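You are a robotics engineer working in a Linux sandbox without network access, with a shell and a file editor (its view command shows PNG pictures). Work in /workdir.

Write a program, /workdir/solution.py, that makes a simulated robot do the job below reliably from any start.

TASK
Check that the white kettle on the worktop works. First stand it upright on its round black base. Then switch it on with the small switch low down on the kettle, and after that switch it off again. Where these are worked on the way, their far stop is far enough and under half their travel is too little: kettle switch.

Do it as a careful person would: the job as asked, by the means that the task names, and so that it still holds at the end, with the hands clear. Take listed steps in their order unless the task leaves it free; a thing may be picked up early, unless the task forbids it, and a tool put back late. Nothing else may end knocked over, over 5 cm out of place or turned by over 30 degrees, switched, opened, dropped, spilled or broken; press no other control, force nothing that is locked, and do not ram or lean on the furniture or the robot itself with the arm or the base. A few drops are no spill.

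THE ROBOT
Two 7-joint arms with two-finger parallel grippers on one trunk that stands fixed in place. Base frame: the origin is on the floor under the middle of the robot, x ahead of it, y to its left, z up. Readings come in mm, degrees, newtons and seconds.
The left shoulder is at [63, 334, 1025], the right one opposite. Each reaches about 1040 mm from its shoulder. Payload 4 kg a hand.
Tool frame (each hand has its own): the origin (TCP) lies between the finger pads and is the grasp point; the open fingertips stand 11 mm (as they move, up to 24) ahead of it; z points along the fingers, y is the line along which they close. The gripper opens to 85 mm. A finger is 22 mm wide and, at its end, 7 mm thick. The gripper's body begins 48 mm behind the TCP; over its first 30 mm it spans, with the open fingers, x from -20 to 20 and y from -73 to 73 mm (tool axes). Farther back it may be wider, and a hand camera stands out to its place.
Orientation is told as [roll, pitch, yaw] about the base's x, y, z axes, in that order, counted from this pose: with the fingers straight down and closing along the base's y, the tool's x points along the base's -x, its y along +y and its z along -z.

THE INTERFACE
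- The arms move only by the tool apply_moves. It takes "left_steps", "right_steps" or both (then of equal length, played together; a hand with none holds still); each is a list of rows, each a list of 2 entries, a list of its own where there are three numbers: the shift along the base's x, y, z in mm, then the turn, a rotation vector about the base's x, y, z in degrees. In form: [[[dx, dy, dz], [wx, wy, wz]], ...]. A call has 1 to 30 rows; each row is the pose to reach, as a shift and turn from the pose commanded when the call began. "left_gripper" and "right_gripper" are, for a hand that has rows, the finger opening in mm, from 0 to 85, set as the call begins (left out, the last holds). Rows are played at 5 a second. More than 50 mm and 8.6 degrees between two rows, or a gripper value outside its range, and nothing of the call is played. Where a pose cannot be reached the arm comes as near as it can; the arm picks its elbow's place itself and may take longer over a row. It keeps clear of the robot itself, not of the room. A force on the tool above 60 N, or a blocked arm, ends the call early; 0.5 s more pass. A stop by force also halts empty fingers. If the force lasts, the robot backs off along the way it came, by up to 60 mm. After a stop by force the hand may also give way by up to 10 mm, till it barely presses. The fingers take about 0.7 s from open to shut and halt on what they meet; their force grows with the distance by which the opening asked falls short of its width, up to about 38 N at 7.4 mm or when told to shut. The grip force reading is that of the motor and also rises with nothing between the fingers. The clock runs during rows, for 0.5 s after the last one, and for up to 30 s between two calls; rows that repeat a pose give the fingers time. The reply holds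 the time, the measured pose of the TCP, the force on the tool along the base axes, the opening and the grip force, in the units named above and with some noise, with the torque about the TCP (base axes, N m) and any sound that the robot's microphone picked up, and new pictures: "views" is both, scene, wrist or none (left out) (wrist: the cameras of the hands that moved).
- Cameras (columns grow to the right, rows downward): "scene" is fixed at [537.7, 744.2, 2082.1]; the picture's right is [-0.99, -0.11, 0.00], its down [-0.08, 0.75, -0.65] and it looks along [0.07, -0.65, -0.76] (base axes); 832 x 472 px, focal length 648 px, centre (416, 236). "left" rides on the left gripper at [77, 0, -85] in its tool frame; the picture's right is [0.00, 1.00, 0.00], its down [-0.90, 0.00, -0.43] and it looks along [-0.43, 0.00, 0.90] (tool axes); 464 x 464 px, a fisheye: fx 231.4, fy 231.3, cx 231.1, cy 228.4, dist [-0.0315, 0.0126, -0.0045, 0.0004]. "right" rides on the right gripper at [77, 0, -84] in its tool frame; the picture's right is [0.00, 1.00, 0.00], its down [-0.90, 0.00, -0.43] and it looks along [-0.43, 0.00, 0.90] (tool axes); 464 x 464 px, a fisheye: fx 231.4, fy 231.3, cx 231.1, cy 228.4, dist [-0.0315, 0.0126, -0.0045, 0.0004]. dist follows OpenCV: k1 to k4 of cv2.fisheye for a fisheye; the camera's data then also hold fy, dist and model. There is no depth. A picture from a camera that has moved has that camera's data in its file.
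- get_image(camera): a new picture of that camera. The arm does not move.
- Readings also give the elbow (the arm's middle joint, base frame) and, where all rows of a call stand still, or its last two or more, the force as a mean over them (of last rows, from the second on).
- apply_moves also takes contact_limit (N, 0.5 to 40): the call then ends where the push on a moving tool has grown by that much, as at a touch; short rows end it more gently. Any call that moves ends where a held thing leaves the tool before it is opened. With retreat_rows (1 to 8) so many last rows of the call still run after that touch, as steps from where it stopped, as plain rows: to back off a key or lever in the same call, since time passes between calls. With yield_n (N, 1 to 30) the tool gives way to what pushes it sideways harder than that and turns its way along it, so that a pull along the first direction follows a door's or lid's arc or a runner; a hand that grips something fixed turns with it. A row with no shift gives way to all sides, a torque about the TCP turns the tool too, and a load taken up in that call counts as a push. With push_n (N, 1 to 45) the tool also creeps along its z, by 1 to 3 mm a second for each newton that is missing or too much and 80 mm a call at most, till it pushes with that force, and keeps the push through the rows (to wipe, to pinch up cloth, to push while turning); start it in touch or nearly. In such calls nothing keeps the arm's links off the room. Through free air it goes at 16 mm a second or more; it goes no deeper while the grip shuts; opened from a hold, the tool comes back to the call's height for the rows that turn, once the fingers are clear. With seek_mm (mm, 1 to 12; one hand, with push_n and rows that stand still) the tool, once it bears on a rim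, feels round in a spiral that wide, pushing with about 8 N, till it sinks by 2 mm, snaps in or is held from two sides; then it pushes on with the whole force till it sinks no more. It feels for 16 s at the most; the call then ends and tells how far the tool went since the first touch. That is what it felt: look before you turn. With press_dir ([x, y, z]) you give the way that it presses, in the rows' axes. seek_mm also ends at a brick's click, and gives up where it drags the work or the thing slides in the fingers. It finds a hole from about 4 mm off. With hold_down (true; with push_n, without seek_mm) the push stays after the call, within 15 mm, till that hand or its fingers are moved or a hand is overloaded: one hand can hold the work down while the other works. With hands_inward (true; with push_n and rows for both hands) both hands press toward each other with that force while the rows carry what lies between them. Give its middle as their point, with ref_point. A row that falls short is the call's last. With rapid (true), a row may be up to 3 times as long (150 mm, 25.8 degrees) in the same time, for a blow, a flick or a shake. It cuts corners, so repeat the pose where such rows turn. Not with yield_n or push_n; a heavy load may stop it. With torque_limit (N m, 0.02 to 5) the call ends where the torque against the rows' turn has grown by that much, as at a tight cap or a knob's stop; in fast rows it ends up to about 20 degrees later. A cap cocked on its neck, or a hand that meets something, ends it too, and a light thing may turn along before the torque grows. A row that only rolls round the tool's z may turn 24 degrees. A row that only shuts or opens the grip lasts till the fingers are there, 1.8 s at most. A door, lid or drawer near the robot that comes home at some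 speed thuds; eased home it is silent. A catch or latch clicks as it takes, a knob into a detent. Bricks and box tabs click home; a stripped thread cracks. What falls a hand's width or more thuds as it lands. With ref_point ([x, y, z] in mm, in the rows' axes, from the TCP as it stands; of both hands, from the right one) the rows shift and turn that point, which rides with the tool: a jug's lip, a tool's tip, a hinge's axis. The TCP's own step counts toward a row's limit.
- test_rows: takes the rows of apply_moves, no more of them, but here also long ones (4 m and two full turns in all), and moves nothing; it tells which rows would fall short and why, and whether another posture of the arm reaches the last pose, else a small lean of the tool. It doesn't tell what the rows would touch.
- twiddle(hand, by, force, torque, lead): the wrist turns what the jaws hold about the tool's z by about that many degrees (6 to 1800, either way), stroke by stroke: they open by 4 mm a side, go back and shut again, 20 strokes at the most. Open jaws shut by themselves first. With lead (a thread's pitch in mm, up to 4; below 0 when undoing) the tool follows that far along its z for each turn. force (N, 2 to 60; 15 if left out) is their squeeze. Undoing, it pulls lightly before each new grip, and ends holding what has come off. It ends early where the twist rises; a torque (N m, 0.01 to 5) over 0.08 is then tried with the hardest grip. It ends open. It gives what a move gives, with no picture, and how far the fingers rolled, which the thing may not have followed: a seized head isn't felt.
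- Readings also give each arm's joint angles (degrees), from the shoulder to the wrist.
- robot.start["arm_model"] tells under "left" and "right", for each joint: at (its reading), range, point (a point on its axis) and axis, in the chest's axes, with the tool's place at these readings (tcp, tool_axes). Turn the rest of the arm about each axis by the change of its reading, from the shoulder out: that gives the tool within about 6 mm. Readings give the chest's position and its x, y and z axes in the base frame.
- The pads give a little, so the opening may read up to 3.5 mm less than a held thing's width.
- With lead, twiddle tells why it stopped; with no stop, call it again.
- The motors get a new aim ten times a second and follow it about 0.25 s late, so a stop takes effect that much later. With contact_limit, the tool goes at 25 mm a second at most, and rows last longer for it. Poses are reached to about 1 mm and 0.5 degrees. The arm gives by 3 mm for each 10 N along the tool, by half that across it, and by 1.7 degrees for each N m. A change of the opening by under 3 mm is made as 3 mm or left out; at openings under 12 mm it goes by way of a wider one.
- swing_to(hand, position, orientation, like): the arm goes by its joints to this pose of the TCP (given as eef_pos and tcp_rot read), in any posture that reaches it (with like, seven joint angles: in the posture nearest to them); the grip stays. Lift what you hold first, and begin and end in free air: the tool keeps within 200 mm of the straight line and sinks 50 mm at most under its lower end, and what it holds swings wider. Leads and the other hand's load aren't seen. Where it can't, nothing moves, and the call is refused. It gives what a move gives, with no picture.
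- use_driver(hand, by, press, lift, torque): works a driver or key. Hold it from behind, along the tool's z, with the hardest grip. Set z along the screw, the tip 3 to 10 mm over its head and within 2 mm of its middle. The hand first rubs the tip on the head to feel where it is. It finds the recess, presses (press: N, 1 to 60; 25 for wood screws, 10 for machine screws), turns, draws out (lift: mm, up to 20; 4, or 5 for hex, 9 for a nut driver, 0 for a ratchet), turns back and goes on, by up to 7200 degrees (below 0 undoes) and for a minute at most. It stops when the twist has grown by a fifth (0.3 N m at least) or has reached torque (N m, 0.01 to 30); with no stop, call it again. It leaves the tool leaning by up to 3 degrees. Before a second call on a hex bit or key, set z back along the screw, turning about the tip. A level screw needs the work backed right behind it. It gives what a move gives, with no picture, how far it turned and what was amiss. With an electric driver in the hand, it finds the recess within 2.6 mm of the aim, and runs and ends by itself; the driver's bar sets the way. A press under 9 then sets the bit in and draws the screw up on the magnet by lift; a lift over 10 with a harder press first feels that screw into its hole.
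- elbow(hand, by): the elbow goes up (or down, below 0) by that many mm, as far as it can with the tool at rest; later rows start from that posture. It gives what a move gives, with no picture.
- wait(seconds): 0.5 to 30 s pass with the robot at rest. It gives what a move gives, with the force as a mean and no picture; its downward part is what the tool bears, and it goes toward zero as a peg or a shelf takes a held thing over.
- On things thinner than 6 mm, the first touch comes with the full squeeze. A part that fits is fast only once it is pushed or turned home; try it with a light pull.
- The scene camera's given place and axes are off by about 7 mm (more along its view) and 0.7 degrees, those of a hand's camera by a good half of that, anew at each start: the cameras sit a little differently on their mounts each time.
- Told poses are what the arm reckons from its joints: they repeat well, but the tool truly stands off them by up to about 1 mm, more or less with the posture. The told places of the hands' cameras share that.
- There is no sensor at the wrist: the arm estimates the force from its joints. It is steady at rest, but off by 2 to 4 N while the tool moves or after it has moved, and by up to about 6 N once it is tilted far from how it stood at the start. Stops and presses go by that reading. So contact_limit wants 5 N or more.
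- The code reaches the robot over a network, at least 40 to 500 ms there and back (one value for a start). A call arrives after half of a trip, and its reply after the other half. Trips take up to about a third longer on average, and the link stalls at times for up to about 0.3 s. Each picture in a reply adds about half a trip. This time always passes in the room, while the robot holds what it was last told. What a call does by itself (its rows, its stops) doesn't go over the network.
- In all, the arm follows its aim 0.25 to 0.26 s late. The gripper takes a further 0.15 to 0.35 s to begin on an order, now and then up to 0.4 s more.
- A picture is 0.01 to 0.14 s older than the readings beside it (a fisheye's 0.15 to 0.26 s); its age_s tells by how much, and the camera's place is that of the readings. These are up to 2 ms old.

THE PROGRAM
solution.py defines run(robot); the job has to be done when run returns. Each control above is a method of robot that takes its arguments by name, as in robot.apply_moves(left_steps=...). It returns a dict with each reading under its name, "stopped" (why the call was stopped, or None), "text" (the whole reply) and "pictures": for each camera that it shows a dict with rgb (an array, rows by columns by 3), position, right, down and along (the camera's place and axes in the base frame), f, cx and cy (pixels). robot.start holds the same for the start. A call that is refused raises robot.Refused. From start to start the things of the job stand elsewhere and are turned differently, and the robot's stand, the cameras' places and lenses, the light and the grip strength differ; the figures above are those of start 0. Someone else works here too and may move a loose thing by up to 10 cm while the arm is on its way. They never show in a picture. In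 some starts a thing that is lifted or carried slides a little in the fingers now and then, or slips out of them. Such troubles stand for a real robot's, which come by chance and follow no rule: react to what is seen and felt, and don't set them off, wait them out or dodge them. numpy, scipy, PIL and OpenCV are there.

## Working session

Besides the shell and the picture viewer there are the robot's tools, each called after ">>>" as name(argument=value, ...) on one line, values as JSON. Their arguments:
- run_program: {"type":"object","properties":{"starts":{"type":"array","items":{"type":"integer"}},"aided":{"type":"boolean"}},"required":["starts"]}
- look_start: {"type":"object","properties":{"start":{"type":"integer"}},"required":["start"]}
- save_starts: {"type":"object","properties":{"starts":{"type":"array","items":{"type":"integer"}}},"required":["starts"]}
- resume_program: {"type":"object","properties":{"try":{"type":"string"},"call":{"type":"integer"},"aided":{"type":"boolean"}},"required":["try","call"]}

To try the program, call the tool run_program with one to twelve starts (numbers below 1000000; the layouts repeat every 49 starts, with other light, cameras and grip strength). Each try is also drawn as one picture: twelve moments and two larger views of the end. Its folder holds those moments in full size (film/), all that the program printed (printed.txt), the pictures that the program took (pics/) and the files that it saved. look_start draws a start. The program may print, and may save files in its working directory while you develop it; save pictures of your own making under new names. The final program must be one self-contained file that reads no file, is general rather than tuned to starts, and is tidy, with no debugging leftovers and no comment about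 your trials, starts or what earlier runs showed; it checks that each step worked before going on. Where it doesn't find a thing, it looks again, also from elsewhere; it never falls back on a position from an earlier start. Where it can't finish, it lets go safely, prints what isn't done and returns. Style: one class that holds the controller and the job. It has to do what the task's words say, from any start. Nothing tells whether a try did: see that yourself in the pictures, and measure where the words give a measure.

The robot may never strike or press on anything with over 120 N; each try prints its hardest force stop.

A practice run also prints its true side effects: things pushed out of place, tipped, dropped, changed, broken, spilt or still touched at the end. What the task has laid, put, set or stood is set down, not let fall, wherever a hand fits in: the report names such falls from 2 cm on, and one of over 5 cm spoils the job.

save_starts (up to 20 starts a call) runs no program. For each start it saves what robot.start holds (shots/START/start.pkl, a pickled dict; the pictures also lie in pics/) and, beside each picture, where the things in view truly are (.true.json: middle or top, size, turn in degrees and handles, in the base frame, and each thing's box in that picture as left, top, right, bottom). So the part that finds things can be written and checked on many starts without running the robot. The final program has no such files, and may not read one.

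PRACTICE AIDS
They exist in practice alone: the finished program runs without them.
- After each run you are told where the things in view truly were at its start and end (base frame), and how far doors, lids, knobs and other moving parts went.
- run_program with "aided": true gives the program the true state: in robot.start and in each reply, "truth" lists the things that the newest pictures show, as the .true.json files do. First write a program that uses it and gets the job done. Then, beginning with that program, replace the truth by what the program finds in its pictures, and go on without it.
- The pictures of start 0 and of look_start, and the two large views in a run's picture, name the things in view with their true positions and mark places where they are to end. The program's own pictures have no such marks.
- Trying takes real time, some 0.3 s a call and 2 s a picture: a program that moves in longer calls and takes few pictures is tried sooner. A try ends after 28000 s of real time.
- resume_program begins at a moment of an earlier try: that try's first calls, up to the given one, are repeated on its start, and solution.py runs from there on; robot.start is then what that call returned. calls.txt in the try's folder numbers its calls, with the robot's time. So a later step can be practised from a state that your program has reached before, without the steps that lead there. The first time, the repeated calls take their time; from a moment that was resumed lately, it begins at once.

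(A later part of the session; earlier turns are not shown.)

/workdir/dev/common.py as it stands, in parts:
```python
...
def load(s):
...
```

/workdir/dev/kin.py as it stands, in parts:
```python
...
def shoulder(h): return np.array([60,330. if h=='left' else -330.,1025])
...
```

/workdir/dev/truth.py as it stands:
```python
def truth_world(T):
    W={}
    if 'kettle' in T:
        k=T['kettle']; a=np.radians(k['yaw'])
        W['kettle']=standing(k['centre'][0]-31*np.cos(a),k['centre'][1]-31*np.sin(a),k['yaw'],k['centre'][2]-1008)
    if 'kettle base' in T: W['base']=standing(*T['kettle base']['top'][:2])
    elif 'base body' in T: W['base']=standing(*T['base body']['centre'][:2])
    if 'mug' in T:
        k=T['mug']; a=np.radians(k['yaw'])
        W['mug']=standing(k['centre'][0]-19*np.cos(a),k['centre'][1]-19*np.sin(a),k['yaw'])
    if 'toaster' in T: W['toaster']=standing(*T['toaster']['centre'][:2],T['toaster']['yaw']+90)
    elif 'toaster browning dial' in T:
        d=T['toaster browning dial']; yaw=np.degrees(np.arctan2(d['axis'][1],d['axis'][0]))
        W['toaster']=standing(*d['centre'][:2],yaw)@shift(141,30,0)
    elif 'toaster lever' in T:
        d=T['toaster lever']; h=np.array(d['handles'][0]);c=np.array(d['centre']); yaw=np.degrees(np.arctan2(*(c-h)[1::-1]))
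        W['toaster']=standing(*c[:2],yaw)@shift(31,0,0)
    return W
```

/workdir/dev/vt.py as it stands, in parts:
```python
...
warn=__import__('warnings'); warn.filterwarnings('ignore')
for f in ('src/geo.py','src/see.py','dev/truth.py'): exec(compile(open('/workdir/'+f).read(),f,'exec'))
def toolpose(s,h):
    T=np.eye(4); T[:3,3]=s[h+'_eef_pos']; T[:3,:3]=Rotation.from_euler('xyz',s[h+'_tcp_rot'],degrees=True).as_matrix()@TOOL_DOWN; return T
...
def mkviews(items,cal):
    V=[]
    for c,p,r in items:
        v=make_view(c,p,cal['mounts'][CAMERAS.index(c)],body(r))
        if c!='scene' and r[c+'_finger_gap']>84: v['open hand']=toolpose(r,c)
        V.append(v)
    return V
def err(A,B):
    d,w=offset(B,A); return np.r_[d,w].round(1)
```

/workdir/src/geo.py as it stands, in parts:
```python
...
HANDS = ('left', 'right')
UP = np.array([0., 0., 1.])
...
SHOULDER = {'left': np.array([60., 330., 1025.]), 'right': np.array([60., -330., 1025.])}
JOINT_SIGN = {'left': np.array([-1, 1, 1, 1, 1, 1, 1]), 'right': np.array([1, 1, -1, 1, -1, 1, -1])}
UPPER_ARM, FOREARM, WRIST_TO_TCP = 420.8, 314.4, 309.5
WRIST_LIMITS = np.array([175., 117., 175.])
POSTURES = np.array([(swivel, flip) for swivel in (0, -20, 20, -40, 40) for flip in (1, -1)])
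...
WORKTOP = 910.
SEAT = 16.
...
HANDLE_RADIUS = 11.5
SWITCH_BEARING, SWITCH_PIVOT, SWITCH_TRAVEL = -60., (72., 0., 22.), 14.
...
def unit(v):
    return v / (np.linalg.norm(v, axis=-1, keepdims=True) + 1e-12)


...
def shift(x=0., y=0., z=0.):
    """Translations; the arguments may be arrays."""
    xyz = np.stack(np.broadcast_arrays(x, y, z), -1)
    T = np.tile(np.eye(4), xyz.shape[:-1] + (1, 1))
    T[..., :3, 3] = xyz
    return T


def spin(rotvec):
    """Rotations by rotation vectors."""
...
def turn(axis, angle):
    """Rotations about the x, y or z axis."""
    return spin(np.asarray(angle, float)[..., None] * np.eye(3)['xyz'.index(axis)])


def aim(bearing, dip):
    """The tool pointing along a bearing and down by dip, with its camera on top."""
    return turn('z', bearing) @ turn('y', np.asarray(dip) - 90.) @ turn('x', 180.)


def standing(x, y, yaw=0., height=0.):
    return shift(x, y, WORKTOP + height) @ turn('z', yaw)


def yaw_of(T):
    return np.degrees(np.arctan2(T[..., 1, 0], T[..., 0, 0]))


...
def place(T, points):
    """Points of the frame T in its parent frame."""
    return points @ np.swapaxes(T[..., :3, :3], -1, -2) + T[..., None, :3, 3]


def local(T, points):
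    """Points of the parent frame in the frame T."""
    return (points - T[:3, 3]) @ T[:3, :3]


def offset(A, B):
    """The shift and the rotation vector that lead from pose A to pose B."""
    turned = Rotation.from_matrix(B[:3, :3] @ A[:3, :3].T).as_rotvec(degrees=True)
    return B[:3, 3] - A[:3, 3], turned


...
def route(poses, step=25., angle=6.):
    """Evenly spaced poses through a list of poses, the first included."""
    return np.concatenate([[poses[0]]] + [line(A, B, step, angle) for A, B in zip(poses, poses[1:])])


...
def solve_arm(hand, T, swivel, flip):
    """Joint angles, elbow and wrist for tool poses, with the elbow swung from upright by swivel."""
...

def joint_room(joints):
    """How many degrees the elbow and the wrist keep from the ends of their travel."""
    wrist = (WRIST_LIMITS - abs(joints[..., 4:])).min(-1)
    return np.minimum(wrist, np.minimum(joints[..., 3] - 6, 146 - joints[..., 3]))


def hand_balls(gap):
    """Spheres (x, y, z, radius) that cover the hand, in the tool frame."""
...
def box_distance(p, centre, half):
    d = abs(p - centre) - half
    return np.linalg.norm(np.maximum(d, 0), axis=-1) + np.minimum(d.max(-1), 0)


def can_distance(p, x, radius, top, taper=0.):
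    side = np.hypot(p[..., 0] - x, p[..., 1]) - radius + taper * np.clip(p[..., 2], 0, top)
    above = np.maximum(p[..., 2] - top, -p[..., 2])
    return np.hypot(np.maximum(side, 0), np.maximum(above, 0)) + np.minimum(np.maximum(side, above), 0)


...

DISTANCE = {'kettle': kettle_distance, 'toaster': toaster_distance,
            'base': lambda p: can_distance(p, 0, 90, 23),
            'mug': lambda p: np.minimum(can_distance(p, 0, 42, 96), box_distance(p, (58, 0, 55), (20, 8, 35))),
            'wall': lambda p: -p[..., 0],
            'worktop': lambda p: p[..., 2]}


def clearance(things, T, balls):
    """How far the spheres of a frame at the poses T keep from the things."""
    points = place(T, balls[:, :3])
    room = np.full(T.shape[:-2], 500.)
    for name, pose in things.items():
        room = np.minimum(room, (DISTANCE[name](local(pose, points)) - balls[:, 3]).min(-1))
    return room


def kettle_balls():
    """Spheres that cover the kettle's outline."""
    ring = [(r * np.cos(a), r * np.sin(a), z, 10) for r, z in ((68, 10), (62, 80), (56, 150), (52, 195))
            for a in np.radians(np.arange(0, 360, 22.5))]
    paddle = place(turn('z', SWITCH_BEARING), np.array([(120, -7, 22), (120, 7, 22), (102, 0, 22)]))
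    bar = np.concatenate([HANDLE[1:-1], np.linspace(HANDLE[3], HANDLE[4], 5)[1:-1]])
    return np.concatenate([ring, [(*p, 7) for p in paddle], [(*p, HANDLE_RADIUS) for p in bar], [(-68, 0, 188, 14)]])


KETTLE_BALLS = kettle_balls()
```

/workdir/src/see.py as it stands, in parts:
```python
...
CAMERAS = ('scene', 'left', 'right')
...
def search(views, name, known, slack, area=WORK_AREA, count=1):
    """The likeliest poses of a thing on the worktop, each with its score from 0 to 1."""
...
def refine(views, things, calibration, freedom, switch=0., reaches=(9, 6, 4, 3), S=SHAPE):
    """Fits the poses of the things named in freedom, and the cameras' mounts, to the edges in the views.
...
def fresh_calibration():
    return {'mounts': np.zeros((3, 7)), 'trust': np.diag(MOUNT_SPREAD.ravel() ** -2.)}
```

```bash
cd /workdir; python3 - <<'E'
s=open('src/geo.py').read()
i=s.index("DISTANCE = {"); j=s.index("def kettle_balls")
s=s[:i]+'''DISTANCE = {'kettle': kettle_distance,
            'toaster': toaster_distance,
            'base': lambda p: can_distance(p, 0, 90, 22),
            'mug': lambda p: np.minimum(can_distance(p, 0, 42, 96), box_distance(p, (56, 0, 55), (22, 22, 35))),
            'wall': lambda p: -p[..., 0],
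            'worktop': lambda p: p[..., 2],
            'mast': lambda p: np.hypot(p[..., 0], p[..., 1]) - 50}


def distance(things, points):
    """How far points lie from the nearest of the things."""
    nearest = np.full(points.shape[:-1], 500.)
    for name, pose in things.items():
        nearest = np.minimum(nearest, DISTANCE[name](local(pose, points)))
    return nearest


def clearance(things, T, balls):
    """How far the spheres of a frame at the poses T keep from the things."""
    return (distance(things, place(T, balls[:, :3])) - balls[:, 3]).min(-1)


def without(things, *names):
    return {name: pose for name, pose in things.items() if name not in names}


'''+s[j:]
s=s.replace('''def joint_room(joints):''','''def arm_pose(hand, joints):
    """Tool poses, elbows and wrists for joint angles."""
    q = np.moveaxis(joints * JOINT_SIGN[hand], -1, 0)
    elbow = shift(*SHOULDER[hand]) @ turn('z', q[0]) @ turn('y', q[1]) @ turn('z', q[2]) @ shift(z=UPPER_ARM)
    wrist = elbow @ turn('y', q[3]) @ shift(z=FOREARM)
    tool = wrist @ turn('z', q[4]) @ turn('y', q[5]) @ turn('z', q[6] + 180) @ shift(z=WRIST_TO_TCP)
    return tool, elbow[..., :3, 3], wrist[..., :3, 3]


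def link_points(hand, elbow, wrist, count=5):
    """Points along the upper arm and the forearm."""
    share = np.linspace(0, 1, count + 1)[1:, None]
    elbow, wrist = elbow[..., None, :], wrist[..., None, :]
    return np.concatenate([SHOULDER[hand] + share * (elbow - SHOULDER[hand]), elbow + share * (wrist - elbow)], -2)


def joint_room(joints):''')
s=s.replace("UPPER_ARM, FOREARM, WRIST_TO_TCP = 420.8, 314.4, 309.5","UPPER_ARM, FOREARM, WRIST_TO_TCP, LINK_RADIUS = 420.8, 314.4, 309.5, 52.")
open('src/geo.py','w').write(s)
E
cat > src/plan.py <<'E'


# ---------------------------------------------------------------- planning

OPEN = 50.
HIGH = WORKTOP + 380.
CARRY_HEIGHT = 38.
CARRY_GRASP = shift(84.5, 0, 179) @ aim(180, 0)
MARGINS = ((12., 20.), (6., 10.), (2., 4.))
OPEN_HAND = hand_balls(OPEN)


def turning_grasps():
    """Pinches on the handle's top bar from all sides that the kettle leaves free, the firmest first."""
    r, dip, lean, roll = np.array([(r, dip, lean, roll) for r in (88, 96, 104) for dip in range(0, 131, 10)
                                   for lean in range(-90, 91, 15) for roll in (0, 180)]).T
    grasps = shift(r, 0, 179) @ turn('x', lean) @ aim(180, dip) @ turn('z', roll)
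    room = np.min([clearance({'kettle': shift()}, grasps @ shift(z=-back), OPEN_HAND) for back in (0, 15, 30, 45)], 0)
    shut = hand_balls(2 * HANDLE_RADIUS)
    room = np.minimum(room, (can_distance(place(grasps, shut[:, :3]), 0, 79, 203, 0.092) - shut[:, 3]).min(-1) + 2)
    order = np.argsort(abs(lean) / 15 - np.minimum(room, 10))
    return grasps[order[room[order] > 3]]


TURNING_GRASPS = turning_grasps()


def switch_frame(angle):
    """The switch's frame in the kettle's: on its pivot, with x along the paddle."""
    return turn('z', SWITCH_BEARING) @ shift(*SWITCH_PIVOT) @ turn('y', angle)


def switch_grasp(angle, dip):
    """A pinch on the sides of the paddle when it stands at that angle."""
    return switch_frame(angle) @ shift(44, 0, 0) @ aim(180, dip) @ shift(z=-10)


def way_up(hand, T):
    """Poses from T up to a safe height, with the whole arm tipping about its shoulder."""
    arm = T[:3, 3] - SHOULDER[hand]
    rise = np.arcsin(np.clip(np.array([arm[2], HIGH - SHOULDER[hand][2]]) / np.linalg.norm(arm), -1, 1))
    angle = max(np.degrees(rise[1] - rise[0]), 1)
    steps = np.linspace(0, angle, int(np.radians(angle) * np.linalg.norm(arm) / 30) + 2)[:, None]
    return shift(*SHOULDER[hand]) @ spin(steps * unit(np.cross(arm, UP))) @ shift(*-SHOULDER[hand]) @ T


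def way_out(hand, grasp, back=45.):
    """Poses from a grasp back along the fingers and then up."""
    clear = grasp @ shift(z=-back)
    return np.concatenate([route([grasp, clear], 15), way_up(hand, clear)[1:]])


def posture_for(hand, path, things):
    """The joint angles to begin a path with, and the room in degrees that they leave along it."""
    joints, elbows, wrists = solve_arm(hand, path[None], POSTURES[:, :1, None], POSTURES[:, 1:])
    room = joint_room(joints).min(1)
    room[abs(np.diff(joints[..., 4:], axis=1)).max((1, 2), initial=0) > 45] = -50
    if room.max() > 0:
        links = distance(without(things, 'base'), link_points(hand, elbows, wrists)[..., 2:, :]).min((1, 2))
        room = np.minimum(room, links - LINK_RADIUS - 10)
    best = np.argmax(np.minimum(room, 30) - 0.15 * abs(POSTURES[:, 0]) - 0.01 * abs(joints[:, 0, 6]))
    return joints[best, 0], room[best]


def hand_is_clear(path, things, margin):
    """Whether the open hand keeps off everything but the kettle, which it may come close to."""
    near = {name: things[name] for name in ('worktop', 'base')}
    return (clearance(without(things, 'kettle', *near), path, OPEN_HAND).min() > margin[1]
            and clearance(near, path, OPEN_HAND).min() > 4)


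def way_is_clear(way, things, margin):
    """Whether a way out of a grasp is free."""
    return hand_is_clear(way, things, margin) and clearance({'kettle': things['kettle']}, way[2:], OPEN_HAND).min() > 3


def kettle_is_clear(path, things, margin):
    """For each pose of a path, whether the kettle has come that far freely. It may leave a tight place."""
    clear = np.ones(len(path), bool)
    for name, pose in without(things, 'kettle', 'worktop').items():
        room = clearance({name: pose}, path, KETTLE_BALLS)
        clear &= room > min(2 if name in ('base', 'wall') else margin, room[0] - 2)
    return np.cumprod(clear).astype(bool)


def plan_switch(things, margin):
    """The hand, and its dip, with the most room to work the switch."""
    best = None
    for hand in HANDS:
        for dip in (46, 40, 53):
            stroke = things['kettle'] @ switch_grasp(np.linspace(0, SWITCH_TRAVEL + 4, 4), dip)
            way = way_out(hand, stroke[0])
            path = np.concatenate([way[::-1], stroke[1:]])
            joints, room = posture_for(hand, path, things)
            merit = min(room, 35) + min(clearance(without(things, 'kettle', 'base', 'worktop'), path, OPEN_HAND).min(), 60) / 3
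            merit -= abs(dip - 46)
            if room > margin[0] and (not best or merit > best['merit']) and hand_is_clear(path, things, margin):
                if way_is_clear(way, things, margin):
                    best = {'hand': hand, 'dip': dip, 'path': path, 'joints': joints, 'merit': merit}
    return best


def seat_of(base, yaw):
    """The kettle's pose on the base."""
    return base @ shift(z=SEAT) @ turn('z', yaw - yaw_of(base))


def good_seats(things, margin):
    """For each hand, the poses on the base where it can leave the kettle with its switch in reach, the best first."""
    seats = {hand: [] for hand in HANDS}
    for yaw in range(0, 360, 10):
        seat = seat_of(things['base'], yaw)
        there = {**things, 'kettle': seat}
        ways = {hand: way_out(hand, seat @ CARRY_GRASP) for hand in HANDS}
        rooms = {hand: posture_for(hand, ways[hand], there)[1] for hand in HANDS}
        if max(rooms.values()) < margin[0]:
            continue
        if clearance(without(things, 'kettle', 'base', 'worktop', 'wall'), seat, KETTLE_BALLS) < margin[1]:
            continue
        switch = plan_switch(there, margin)
        for hand in HANDS:
            if switch and rooms[hand] > margin[0] and way_is_clear(ways[hand], there, margin):
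                seats[hand].append((min(rooms[hand], 30) + switch['merit'], seat))
    return {hand: [seat for _, seat in sorted(found, key=lambda item: -item[0])] for hand, found in seats.items()}


def carry_routes(start, seat, inward):
    """Level routes of the kettle to above a seat. None leads outward, toward the worktop's edge."""
    begin = standing(*start[:2, 3], yaw_of(start), CARRY_HEIGHT)
    end = standing(*seat[:2, 3], yaw_of(seat), CARRY_HEIGHT)
    yield route([begin, end])
    moved, turned = offset(begin, end)
    for aside in (0, 50, -50, 100, -100, 160, -160):
        for share, turned_share in ((0.5, 0.5), (0.6, 0), (0.4, 1), (0.2, 0), (0.8, 1), (0.9, 0), (0.1, 1)):
            detour = share * moved + aside * unit(np.cross(UP, moved))
            if detour @ inward > min(0, moved @ inward):
                yield route([begin, shift(*detour) @ begin @ spin(turned_share * turned), end])


def plan_carry(hand, things, seats, margin, held=False):
    """A way for that hand to take the kettle by the handle and carry it to one of the seats."""
    kettle = things['kettle']
    way = way_out(hand, kettle @ CARRY_GRASP)[::-1]
    if held:
        way = way[-1:]
    elif posture_for(hand, way, things)[1] < margin[0] or not way_is_clear(way[::-1], things, margin):
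        return None
    around = without(things, 'kettle')
    for seat in seats[:6]:
        for poses in carry_routes(kettle, seat, things['wall'][:3, 0]):
            path = np.concatenate([way, poses @ CARRY_GRASP, way_out(hand, seat @ CARRY_GRASP)])
            if kettle_is_clear(poses, without(things, 'base'), margin[1]).all():
                joints, room = posture_for(hand, path, around)
                if room > margin[0] and hand_is_clear(poses @ CARRY_GRASP, things, margin):
                    return {'hand': hand, 'grasp': CARRY_GRASP, 'path': path, 'joints': joints, 'route': poses,
                            'merit': min(room, 30) - 0.3 * len(poses)}
    return None


def plan_stroke(things, angle, margin):
    """A pinch with which one hand can turn the kettle about its own axis by that angle."""
    poses = things['kettle'] @ turn('z', np.linspace(0, angle, int(abs(angle) / 6) + 2))
    strokes = poses @ TURNING_GRASPS[:, None]
    rooms = {hand: joint_room(solve_arm(hand, strokes[None], POSTURES[:, :1, None, None], POSTURES[:, 1:, None])[0]).min(2).max(0)
             for hand in HANDS}
    for i, grasp in enumerate(TURNING_GRASPS):
        for hand in HANDS:
            if rooms[hand][i] < margin[0] or not hand_is_clear(strokes[i], things, margin):
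                continue
            way_in, way_off = way_out(hand, strokes[i, 0]), way_out(hand, strokes[i, -1])
            path = np.concatenate([way_in[::-1], strokes[i, 1:], way_off[1:]])
            joints, room = posture_for(hand, path, without(things, 'kettle'))
            if room > margin[0] and way_is_clear(way_in, things, margin):
                if way_is_clear(way_off, {**things, 'kettle': poses[-1]}, margin):
                    return {'hand': hand, 'grasp': grasp, 'path': path, 'joints': joints, 'turn': angle}
    return None


def plan_turn(things, seats, margin):
    """A turn of the kettle where it stands, to a yaw from which it can be carried, or toward one."""
    goals = []
    for way in (10, -10):
        poses = things['kettle'] @ turn('z', way * np.arange(28))
        for step in range(1, kettle_is_clear(poses, things, margin[1] / 2).sum()):
            if any(plan_carry(hand, {**things, 'kettle': poses[step]}, seats[hand], margin) for hand in HANDS):
                further = step + 1 < len(poses) and kettle_is_clear(poses[:step + 2], things, margin[1] / 2).all()
                goals.append((way * step, way * further))
                break
    goals.sort(key=lambda goal: abs(goal[0]))
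    angles = [angle + spare for angle, spare in goals] + [angle for angle, spare in goals if spare]
    angles += [angle * share for share in (0.6, 0.35) for angle, _ in goals if abs(angle) > 40]
    return next(filter(None, (plan_stroke(things, angle, margin) for angle in angles)), None)


def plan_next(things):
    """The next thing to do to bring the kettle to its base: a carry, or else a turn."""
    for margin in MARGINS:
        seats = good_seats(things, margin)
        carries = [plan for plan in (plan_carry(hand, things, seats[hand], margin) for hand in HANDS) if plan]
        plan = max(carries, key=lambda plan: plan['merit']) if carries else plan_turn(things, seats, margin)
        if plan:
            plan['margin'] = margin
            return plan
    return None


def room_of(things):
    """The things with the fixed surroundings. The toaster stands square to the wall, some way in front of it."""
    facing = turn('z', yaw_of(things['toaster']) if 'toaster' in things else 0.)
    behind = {'toaster': 215, 'base': 95, 'kettle': 140}
    depths = [things[name][:3, 3] @ facing[:3, 0] + behind[name] for name in behind if name in things]
    return {**things, 'wall': facing @ shift(max(depths, default=900.)), 'worktop': standing(0, 0), 'mast': shift(20)}
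E
cat > /tmp/w.py <<'E'
exec(open('dev/vt.py').read())
SL={'scene':15,'left':5,'right':5}; out={}
for s in range(49):
    d,T=load(s); V=mkviews([(c,d['pictures'][c],d) for c in CAMERAS],fresh_calibration()); W=truth_world(T)
    th,cal,q=refine(V,{k:W[k] for k in('kettle','base')},fresh_calibration(),{'kettle':(.5,.2),'base':(1,.7)},reaches=(14,9,6,4,3))
    for n in('toaster','mug'):
        if n not in W:
            f=search(V,n,th,{'scene':5,'left':5,'right':5})[0]
            if f[1]>.25 or n=='mug': W[n]=f[0]
            else: print(s,n,f[1]); W[n]=standing(870,-270)
    out[s]=W
pickle.dump(out,open('dev/worlds.pkl','wb'))
E
python3 /tmp/w.py
cat > dev/feas.py <<'E'
exec(open('/workdir/dev/vt.py').read()); exec(compile(open('/workdir/src/plan.py').read(),'plan.py','exec'))
Ws=pickle.load(open('/workdir/dev/worlds.pkl','rb'))
def sim(s,W):
    W=dict(W); out=[]; t=time.time(); K=W['kettle']
    for i in range(5):
        p=plan_next(room_of(W))
        if p is None: out.append('FAIL'); break
        if 'turn' in p:
            g=p['grasp']; out.append(f"turn {p['hand'][0]} {p['turn']:.0f} m{p['margin'][0]:.0f} lean{np.degrees(np.arcsin(abs(g[2,1]))):.0f}"); W['kettle']=W['kettle']@turn('z',p['turn'])
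        else:
            W['kettle']=seat_of(W['base'],yaw_of(p['route'][-1])); sw=plan_switch(room_of(W),p['margin'])
            out.append(f"carry {p['hand'][0]} to {yaw_of(W['kettle'])%360:.0f} n{len(p['route'])} m{p['margin'][0]:.0f} sw {sw and (sw['hand'][0],sw['dip'],int(sw['merit']))}"); break
    print(s,K[:2,3].round(),yaw_of(K).round(),out,round(time.time()-t,1),flush=True)
if __name__=='__main__':
    for s in [int(a) for a in sys.argv[1:]] or range(49): sim(s,Ws[s])
E
cat > /tmp/v.py <<'E'
exec(open('dev/vt.py').read()); exec(open('src/plan.py').read())
print(len(TURNING_GRASPS))
S=pickle.load(open(f'runs/007_start36/shots.pkl','rb'))
for c,p,T,r in (S[0],S[2],S[14]):
    for h in HANDS:
        A,e,w=arm_pose(h,np.array(r[h+'_joint angles'])); print(err(A,toolpose(r,h)),(e-r[h+'_elbow']).round())
E
python3 /tmp/v.py; (python3 dev/feas.py $(seq 0 24) > /tmp/f1.txt 2>&1 & python3 dev/feas.py $(seq 25 48) > /tmp/f2.txt 2>&1; wait); cat /tmp/f1.txt /tmp/f2.txt
```

```text
16 toaster 0.21517960727214813
33 toaster 0.2277468740940094
45 toaster 0.21264596283435822
525
[ 0.7  1.7 -1.2  0.   0.  -0. ] [ 2. -5. -0.]
[  0.6 -14.7  -5.6   0.    0.   -0. ] [ -5. -11.  -3.]
[ 0.8  2.3 -0.5  0.1 -0.   0.1] [ 1. -5.  0.]
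[-3.3 -5.1  6.6  0.   0.  -0. ] [-8. -2.  3.]
[ 0.5  1.  -0.5  0.   0.   0.1] [-1. -6.  0.]
[  9.4   6.9 -12.2   0.1   0.   -0.2] [ 8.  8. -6.]
0 [ 554. -189.] -79.0 ['turn r -20 m12 lean0', "carry r to 200 n22 m12 sw ('l', 46, 55)"] 0.4
1 [597. -69.] 2.0 ['turn r 80 m12 lean0', "carry l to 190 n19 m12 sw ('l', 46, 55)"] 0.5
2 [760.   2.] 44.0 ['turn l 60 m12 lean45', "carry l to 170 n21 m12 sw ('l', 46, 44)"] 0.4
3 [ 507. -201.] -79.0 ['turn r -20 m12 lean0', "carry r to 190 n23 m12 sw ('l', 46, 55)"] 0.4
4 [778. -25.] 171.0 ["carry l to 190 n12 m12 sw ('l', 46, 55)"] 0.2
5 [636. -24.] -80.0 ['turn r -30 m12 lean0', "carry r to 200 n16 m12 sw ('l', 46, 55)"] 0.4
6 [640. -86.] -101.0 ["carry r to 200 n11 m2 sw ('l', 53, 31)"] 0.9
7 [ 530. -246.] -75.0 ['turn r -30 m12 lean0', "carry r to 190 n21 m12 sw ('l', 46, 55)"] 0.4
8 [615. -49.] -96.0 ["carry r to 170 n17 m12 sw ('l', 46, 44)"] 0.2
9 [653. -34.] 177.0 ["carry l to 180 n15 m12 sw ('l', 46, 50)"] 0.2
10 [600.   7.] 138.0 ['turn l -30 m12 lean0', "carry l to 180 n13 m12 sw ('l', 46, 55)"] 0.4
11 [ 506. -240.] 68.0 ["carry l to 200 n25 m12 sw ('l', 46, 55)"] 0.2
12 [658. -54.] -89.0 ['turn r -40 m12 lean0', "carry r to 190 n13 m12 sw ('l', 46, 55)"] 0.4
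13 [578.  26.] -66.0 ['turn l -30 m12 lean0', "carry r to 180 n16 m12 sw ('l', 46, 55)"] 0.4
14 [486. 333.] 51.0 ['turn l 70 m12 lean0', "carry l to 230 n24 m12 sw ('l', 46, 55)"] 0.8
15 [598.   6.] 162.0 ['turn l -50 m12 lean0', "carry l to 190 n17 m12 sw ('l', 46, 55)"] 0.5
16 [638.  28.] -55.0 ['turn r -50 m12 lean15', "carry r to 180 n14 m12 sw ('l', 46, 52)"] 0.5
17 [ 722. -109.] 88.0 ['turn l 50 m2 lean0', "carry r to 200 n12 m2 sw ('l', 46, 20)"] 1.3
18 [643.  51.] -159.0 ["carry l to 200 n19 m12 sw ('l', 46, 55)"] 0.2
19 [760.  79.] 144.0 ["carry l to 180 n8 m12 sw ('l', 46, 55)"] 0.2
20 [ 553. -126.] 14.0 ['turn r 60 m12 lean0', "carry l to 180 n19 m12 sw ('l', 46, 54)"] 0.5
21 [ 699. -140.] 2.0 ['turn r 90 m12 lean15', 'turn l 20 m12 lean0', "carry l to 180 n13 m12 sw ('l', 46, 46)"] 0.7
22 [706. -16.] 172.0 ["carry r to 190 n14 m12 sw ('l', 46, 55)"] 0.2
23 [ 617. -114.] 109.0 ['turn l 20 m2 lean0', 'turn l 20 m2 lean0', "carry r to 210 n16 m2 sw ('l', 53, 4)"] 1.9
24 [751. -68.] 171.0 ["carry l to 190 n14 m12 sw ('l', 46, 55)"] 0.2
25 [ 645. -109.] 2.0 ['turn l 80 m12 lean30', "carry l to 200 n21 m12 sw ('l', 46, 53)"] 0.5
26 [717.  15.] -101.0 ['turn r -30 m12 lean0', "carry r to 180 n15 m12 sw ('l', 46, 55)"] 0.5
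27 [ 563. -142.] 82.0 ["carry l to 190 n20 m12 sw ('l', 46, 55)"] 0.2
28 [702.  25.] -94.0 ['turn r -40 m12 lean0', "carry r to 190 n13 m12 sw ('l', 46, 55)"] 0.4
29 [625. -72.] -114.0 ["carry r to 190 n17 m12 sw ('l', 46, 53)"] 0.2
30 [800.  -6.] 4.0 ['FAIL'] 2.0
31 [530.  32.] 29.0 ['turn r 80 m12 lean0', "carry l to 200 n25 m12 sw ('l', 46, 55)"] 0.6
32 [651. -24.] 148.0 ['turn l 20 m12 lean0', "carry r to 190 n14 m12 sw ('l', 46, 35)"] 0.3
33 [616.   3.] 98.0 ["carry l to 190 n17 m12 sw ('l', 53, 27)"] 0.2
34 [619. -35.] -142.0 ['turn r 20 m6 lean0', "carry r to 200 n17 m6 sw ('l', 46, 21)"] 0.7
35 [ 556. -103.] 13.0 ['turn r 60 m12 lean0', "carry l to 190 n21 m12 sw ('l', 46, 55)"] 0.4
36 [ 672. -122.] 157.0 ["carry r to 200 n12 m6 sw ('l', 53, 21)"] 0.4
37 [762.  36.] -34.0 ['turn r -90 m12 lean45', "carry r to 180 n11 m12 sw ('l', 46, 55)"] 0.6
38 [569. -33.] -81.0 ["carry r to 200 n20 m12 sw ('l', 46, 55)"] 0.2
39 [520.  32.] -55.0 ['turn l -40 m12 lean0', "carry r to 200 n20 m12 sw ('l', 46, 55)"] 0.4
40 [ 517. -172.] -11.0 ['turn r 80 m12 lean0', "carry l to 170 n18 m12 sw ('l', 46, 45)"] 0.5
41 [595. -89.] -4.0 ['turn r 80 m12 lean0', "carry l to 190 n25 m12 sw ('l', 46, 55)"] 0.6
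42 [542. -33.] -11.0 ['turn l -70 m12 lean0', "carry r to 200 n20 m12 sw ('l', 46, 55)"] 0.4
43 [599. 476.] 29.0 ['FAIL'] 0.7
44 [567.  -4.] 6.0 ['turn r 80 m12 lean0', "carry l to 180 n17 m12 sw ('l', 46, 55)"] 0.5
45 [598. -83.] 168.0 ['turn r 80 m12 lean0', "carry r to 170 n17 m12 sw ('l', 46, 52)"] 0.6
46 [ 561. -122.] 5.0 ['turn r 100 m12 lean0', "carry l to 180 n17 m12 sw ('l', 46, 51)"] 0.6
47 [613.  68.] -79.0 ['turn r -96 m12 lean0', 'turn l -70 m12 lean0', 'turn l 20 m12 lean0', 'turn l -20 m12 lean0', 'turn l 20 m12 lean0'] 2.5
48 [ 677. -120.] 152.0 ["carry l to 200 n18 m12 sw ('l', 46, 55)"] 0.2
```

```bash
cd /workdir && ls && wc -l src/* dev/*.py && cat src/geo.py
```

```text
dev
out
pics
runs
shots
solution.py
src
start0
  247 src/geo.py
  212 src/plan.py
  357 src/see.py
   43 dev/common.py
   17 dev/exp1.py
   19 dev/exp2.py
   32 dev/exp3.py
   23 dev/exp4.py
   38 dev/exp5.py
   23 dev/exp6.py
   96 dev/exp7.py
   15 dev/feas.py
   20 dev/kin.py
   67 dev/lib.py
   11 dev/list.py
   17 dev/mont.py
   77 dev/shapefit.py
   18 dev/truth.py
   30 dev/vt.py
   12 dev/z.py
 1374 total
"""Stand the kettle on its base, switch it on, and switch it off again.

Lengths are in mm, angles in degrees, and a pose is a 4x4 matrix in the robot's base frame.
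"""
import warnings

import cv2
import numpy as np
from scipy.spatial.transform import Rotation

HANDS = ('left', 'right')
UP = np.array([0., 0., 1.])

# The arms.
SHOULDER = {'left': np.array([60., 330., 1025.]), 'right': np.array([60., -330., 1025.])}
JOINT_SIGN = {'left': np.array([-1, 1, 1, 1, 1, 1, 1]), 'right': np.array([1, 1, -1, 1, -1, 1, -1])}
UPPER_ARM, FOREARM, WRIST_TO_TCP, LINK_RADIUS = 420.8, 314.4, 309.5, 52.
WRIST_LIMITS = np.array([175., 117., 175.])
POSTURES = np.array([(swivel, flip) for swivel in (0, -20, 20, -40, 40) for flip in (1, -1)])
TOOL_DOWN = np.diag([-1., 1., -1.])

# The things. The kettle's frame lies in the middle of its foot, with x toward the handle.
WORKTOP = 910.
SEAT = 16.
HANDLE = np.array([(58, 0, 179), (96, 0, 179), (114, 0, 171), (122, 0, 153), (126.5, 0, 73),
                   (117, 0, 50), (94, 0, 40), (72, 0, 40)], float)
HANDLE_RADIUS = 11.5
SWITCH_BEARING, SWITCH_PIVOT, SWITCH_TRAVEL = -60., (72., 0., 22.), 14.


# ---------------------------------------------------------------- poses

def unit(v):
    return v / (np.linalg.norm(v, axis=-1, keepdims=True) + 1e-12)


def wrap(angle):
    return (np.asarray(angle) + 180) % 360 - 180


def shift(x=0., y=0., z=0.):
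    """Translations; the arguments may be arrays."""
    xyz = np.stack(np.broadcast_arrays(x, y, z), -1)
    T = np.tile(np.eye(4), xyz.shape[:-1] + (1, 1))
    T[..., :3, 3] = xyz
    return T


def spin(rotvec):
    """Rotations by rotation vectors."""
    rotvec = np.asarray(rotvec, float)
    T = np.tile(np.eye(4), rotvec.shape[:-1] + (1, 1))
    R = Rotation.from_rotvec(rotvec.reshape(-1, 3), degrees=True).as_matrix()
    T[..., :3, :3] = R.reshape(rotvec.shape[:-1] + (3, 3))
    return T


def turn(axis, angle):
    """Rotations about the x, y or z axis."""
    return spin(np.asarray(angle, float)[..., None] * np.eye(3)['xyz'.index(axis)])


def aim(bearing, dip):
    """The tool pointing along a bearing and down by dip, with its camera on top."""
    return turn('z', bearing) @ turn('y', np.asarray(dip) - 90.) @ turn('x', 180.)


def standing(x, y, yaw=0., height=0.):
    return shift(x, y, WORKTOP + height) @ turn('z', yaw)


def yaw_of(T):
    return np.degrees(np.arctan2(T[..., 1, 0], T[..., 0, 0]))


def tilt_of(T):
    return np.degrees(np.arccos(np.clip(T[..., 2, 2], -1, 1)))


def place(T, points):
    """Points of the frame T in its parent frame."""
    return points @ np.swapaxes(T[..., :3, :3], -1, -2) + T[..., None, :3, 3]


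def local(T, points):
    """Points of the parent frame in the frame T."""
    return (points - T[:3, 3]) @ T[:3, :3]


def offset(A, B):
    """The shift and the rotation vector that lead from pose A to pose B."""
    turned = Rotation.from_matrix(B[:3, :3] @ A[:3, :3].T).as_rotvec(degrees=True)
    return B[:3, 3] - A[:3, 3], turned


def line(A, B, step=25., angle=6.):
    """Evenly spaced poses from A (left out) to B."""
    moved, turned = offset(A, B)
    count = max(1, int(np.ceil(max(np.linalg.norm(moved) / step, np.linalg.norm(turned) / angle))))
    share = np.arange(1, count + 1)[:, None] / count
    T = spin(share * turned) @ A
    T[:, :3, 3] = A[:3, 3] + share * moved
    return T


def route(poses, step=25., angle=6.):
    """Evenly spaced poses through a list of poses, the first included."""
    return np.concatenate([[poses[0]]] + [line(A, B, step, angle) for A, B in zip(poses, poses[1:])])


# ---------------------------------------------------------------- the robot's body

def euler_zyz(M, sign):
    middle = sign * np.arccos(np.clip(M[..., 2, 2], -1, 1))
    return np.degrees(np.stack([np.arctan2(sign * M[..., 1, 2], sign * M[..., 0, 2]), middle,
                                np.arctan2(sign * M[..., 2, 1], -sign * M[..., 2, 0])], -1))


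def solve_arm(hand, T, swivel, flip):
    """Joint angles, elbow and wrist for tool poses, with the elbow swung from upright by swivel."""
    wrist = T[..., :3, 3] - WRIST_TO_TCP * T[..., :3, 2]
    span = np.linalg.norm(wrist - SHOULDER[hand], axis=-1, keepdims=True)
    along = (wrist - SHOULDER[hand]) / span
    span = np.clip(span, UPPER_ARM - FOREARM + 1, UPPER_ARM + FOREARM - 0.01)
    ahead = (UPPER_ARM ** 2 - FOREARM ** 2 + span ** 2) / (2 * span)
    up = unit(UP - along[..., 2:] * along)
    swivel = np.radians(swivel)
    out = np.cos(swivel) * up + np.sin(swivel) * np.cross(along, up)
    elbow = ahead * along + np.sqrt(UPPER_ARM ** 2 - ahead ** 2) * out
    upper, fore = unit(elbow), unit(span * along - elbow)
    hinge = unit(np.cross(upper, fore))
    upper_axes = np.stack([np.cross(hinge, upper), hinge, upper], -1)
    fore_axes = np.stack([np.cross(hinge, fore), hinge, fore], -1)
    first, second = euler_zyz(upper_axes, 1), euler_zyz(upper_axes, -1)
    joints = np.concatenate([
        np.where(abs(first[..., 2:]) < 90, first, second),
        np.degrees(np.arccos((upper * fore).sum(-1, keepdims=True))),
        euler_zyz(np.swapaxes(fore_axes, -1, -2) @ T[..., :3, :3] * [-1, -1, 1], flip)], -1)
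    return joints * JOINT_SIGN[hand], SHOULDER[hand] + elbow, wrist


def arm_pose(hand, joints):
    """Tool poses, elbows and wrists for joint angles."""
    q = np.moveaxis(joints * JOINT_SIGN[hand], -1, 0)
    elbow = shift(*SHOULDER[hand]) @ turn('z', q[0]) @ turn('y', q[1]) @ turn('z', q[2]) @ shift(z=UPPER_ARM)
    wrist = elbow @ turn('y', q[3]) @ shift(z=FOREARM)
    tool = wrist @ turn('z', q[4]) @ turn('y', q[5]) @ turn('z', q[6] + 180) @ shift(z=WRIST_TO_TCP)
    return tool, elbow[..., :3, 3], wrist[..., :3, 3]


def link_points(hand, elbow, wrist, count=5):
    """Points along the upper arm and the forearm."""
    share = np.linspace(0, 1, count + 1)[1:, None]
    elbow, wrist = elbow[..., None, :], wrist[..., None, :]
    return np.concatenate([SHOULDER[hand] + share * (elbow - SHOULDER[hand]), elbow + share * (wrist - elbow)], -2)


def joint_room(joints):
    """How many degrees the elbow and the wrist keep from the ends of their travel."""
    wrist = (WRIST_LIMITS - abs(joints[..., 4:])).min(-1)
    return np.minimum(wrist, np.minimum(joints[..., 3] - 6, 146 - joints[..., 3]))


def hand_balls(gap):
    """Spheres (x, y, z, radius) that cover the hand, in the tool frame."""
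    half = gap / 2
    out = np.sqrt(57.5 ** 2 - (half - 5.5) ** 2) - 44
    finger = [(x, half + 5, out + z, 6) for x in (-5, 5) for z in (5, -7, -19)]
    finger += [(x, half + 7.5, out - 33.5, 6.5) for x in (-13, 13)]
    finger += [(x, half / 2 + 10, out / 2 - 55, 7) for x in (-13, 13)]
    finger += [(0, half + 20, out - 40, 14), (0, half / 2 + 40, out - 62, 15), (0, 52, -82, 20),
               (-8, 7, -57, 9), (8, 7, -57, 9), (-16, 14, -84, 22), (16, 14, -84, 22), (80, 8, -98, 27), (60, 25, -150, 33)]
    finger = np.array(finger)
    middle = [(0, 0, -112, 40), (-42, 0, -100, 25), (0, 0, -150, 46), (0, 0, -190, 46),
              (0, 0, -230, 46), (0, 0, -270, 48), (0, 0, -WRIST_TO_TCP, 54)]
    return np.concatenate([finger, finger * [1, -1, 1, 1], middle])


# ---------------------------------------------------------------- distances to the things

def box_distance(p, centre, half):
    d = abs(p - centre) - half
    return np.linalg.norm(np.maximum(d, 0), axis=-1) + np.minimum(d.max(-1), 0)


def can_distance(p, x, radius, top, taper=0.):
    side = np.hypot(p[..., 0] - x, p[..., 1]) - radius + taper * np.clip(p[..., 2], 0, top)
    above = np.maximum(p[..., 2] - top, -p[..., 2])
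    return np.hypot(np.maximum(side, 0), np.maximum(above, 0)) + np.minimum(np.maximum(side, above), 0)


def tube_distance(p, chain, radius):
    nearest = np.inf
    for a, b in zip(np.asarray(chain, float), np.asarray(chain, float)[1:]):
        share = np.clip((p - a) @ (b - a) / ((b - a) @ (b - a)), 0, 1)
        nearest = np.minimum(nearest, np.linalg.norm(p - a - share[..., None] * (b - a), axis=-1))
    return nearest - radius


def kettle_distance(p):
    paddle = box_distance(local(turn('z', SWITCH_BEARING), p), (102, 0, 18), (24, 13, 7))
    return np.minimum.reduce([
        can_distance(p, 0, 79, 203, 0.092), can_distance(p, -13, 12, 226), paddle,
        tube_distance(p, [(-50, 0, 165), (-68, 0, 188)], 14), tube_distance(p, HANDLE, HANDLE_RADIUS)])


def toaster_distance(p):
    return np.minimum(box_distance(p, (0, 0, 85), (115, 65, 85)) - 20,
                      box_distance(p, (-145, 0, 100), (20, 22, 75)))


DISTANCE = {'kettle': kettle_distance,
            'toaster': toaster_distance,
            'base': lambda p: can_distance(p, 0, 90, 22),
            'mug': lambda p: np.minimum(can_distance(p, 0, 42, 96), box_distance(p, (56, 0, 55), (22, 22, 35))),
            'wall': lambda p: -p[..., 0],
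            'worktop': lambda p: p[..., 2],
            'mast': lambda p: np.hypot(p[..., 0], p[..., 1]) - 50}


def distance(things, points):
    """How far points lie from the nearest of the things."""
    nearest = np.full(points.shape[:-1], 500.)
    for name, pose in things.items():
        nearest = np.minimum(nearest, DISTANCE[name](local(pose, points)))
    return nearest


def clearance(things, T, balls):
    """How far the spheres of a frame at the poses T keep from the things."""
    return (distance(things, place(T, balls[:, :3])) - balls[:, 3]).min(-1)


def without(things, *names):
    return {name: pose for name, pose in things.items() if name not in names}


def kettle_balls():
    """Spheres that cover the kettle's outline."""
    ring = [(r * np.cos(a), r * np.sin(a), z, 10) for r, z in ((68, 10), (62, 80), (56, 150), (52, 195))
            for a in np.radians(np.arange(0, 360, 22.5))]
    paddle = place(turn('z', SWITCH_BEARING), np.array([(120, -7, 22), (120, 7, 22), (102, 0, 22)]))
    bar = np.concatenate([HANDLE[1:-1], np.linspace(HANDLE[3], HANDLE[4], 5)[1:-1]])
    return np.concatenate([ring, [(*p, 7) for p in paddle], [(*p, HANDLE_RADIUS) for p in bar], [(-68, 0, 188, 14)]])


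KETTLE_BALLS = kettle_balls()
```

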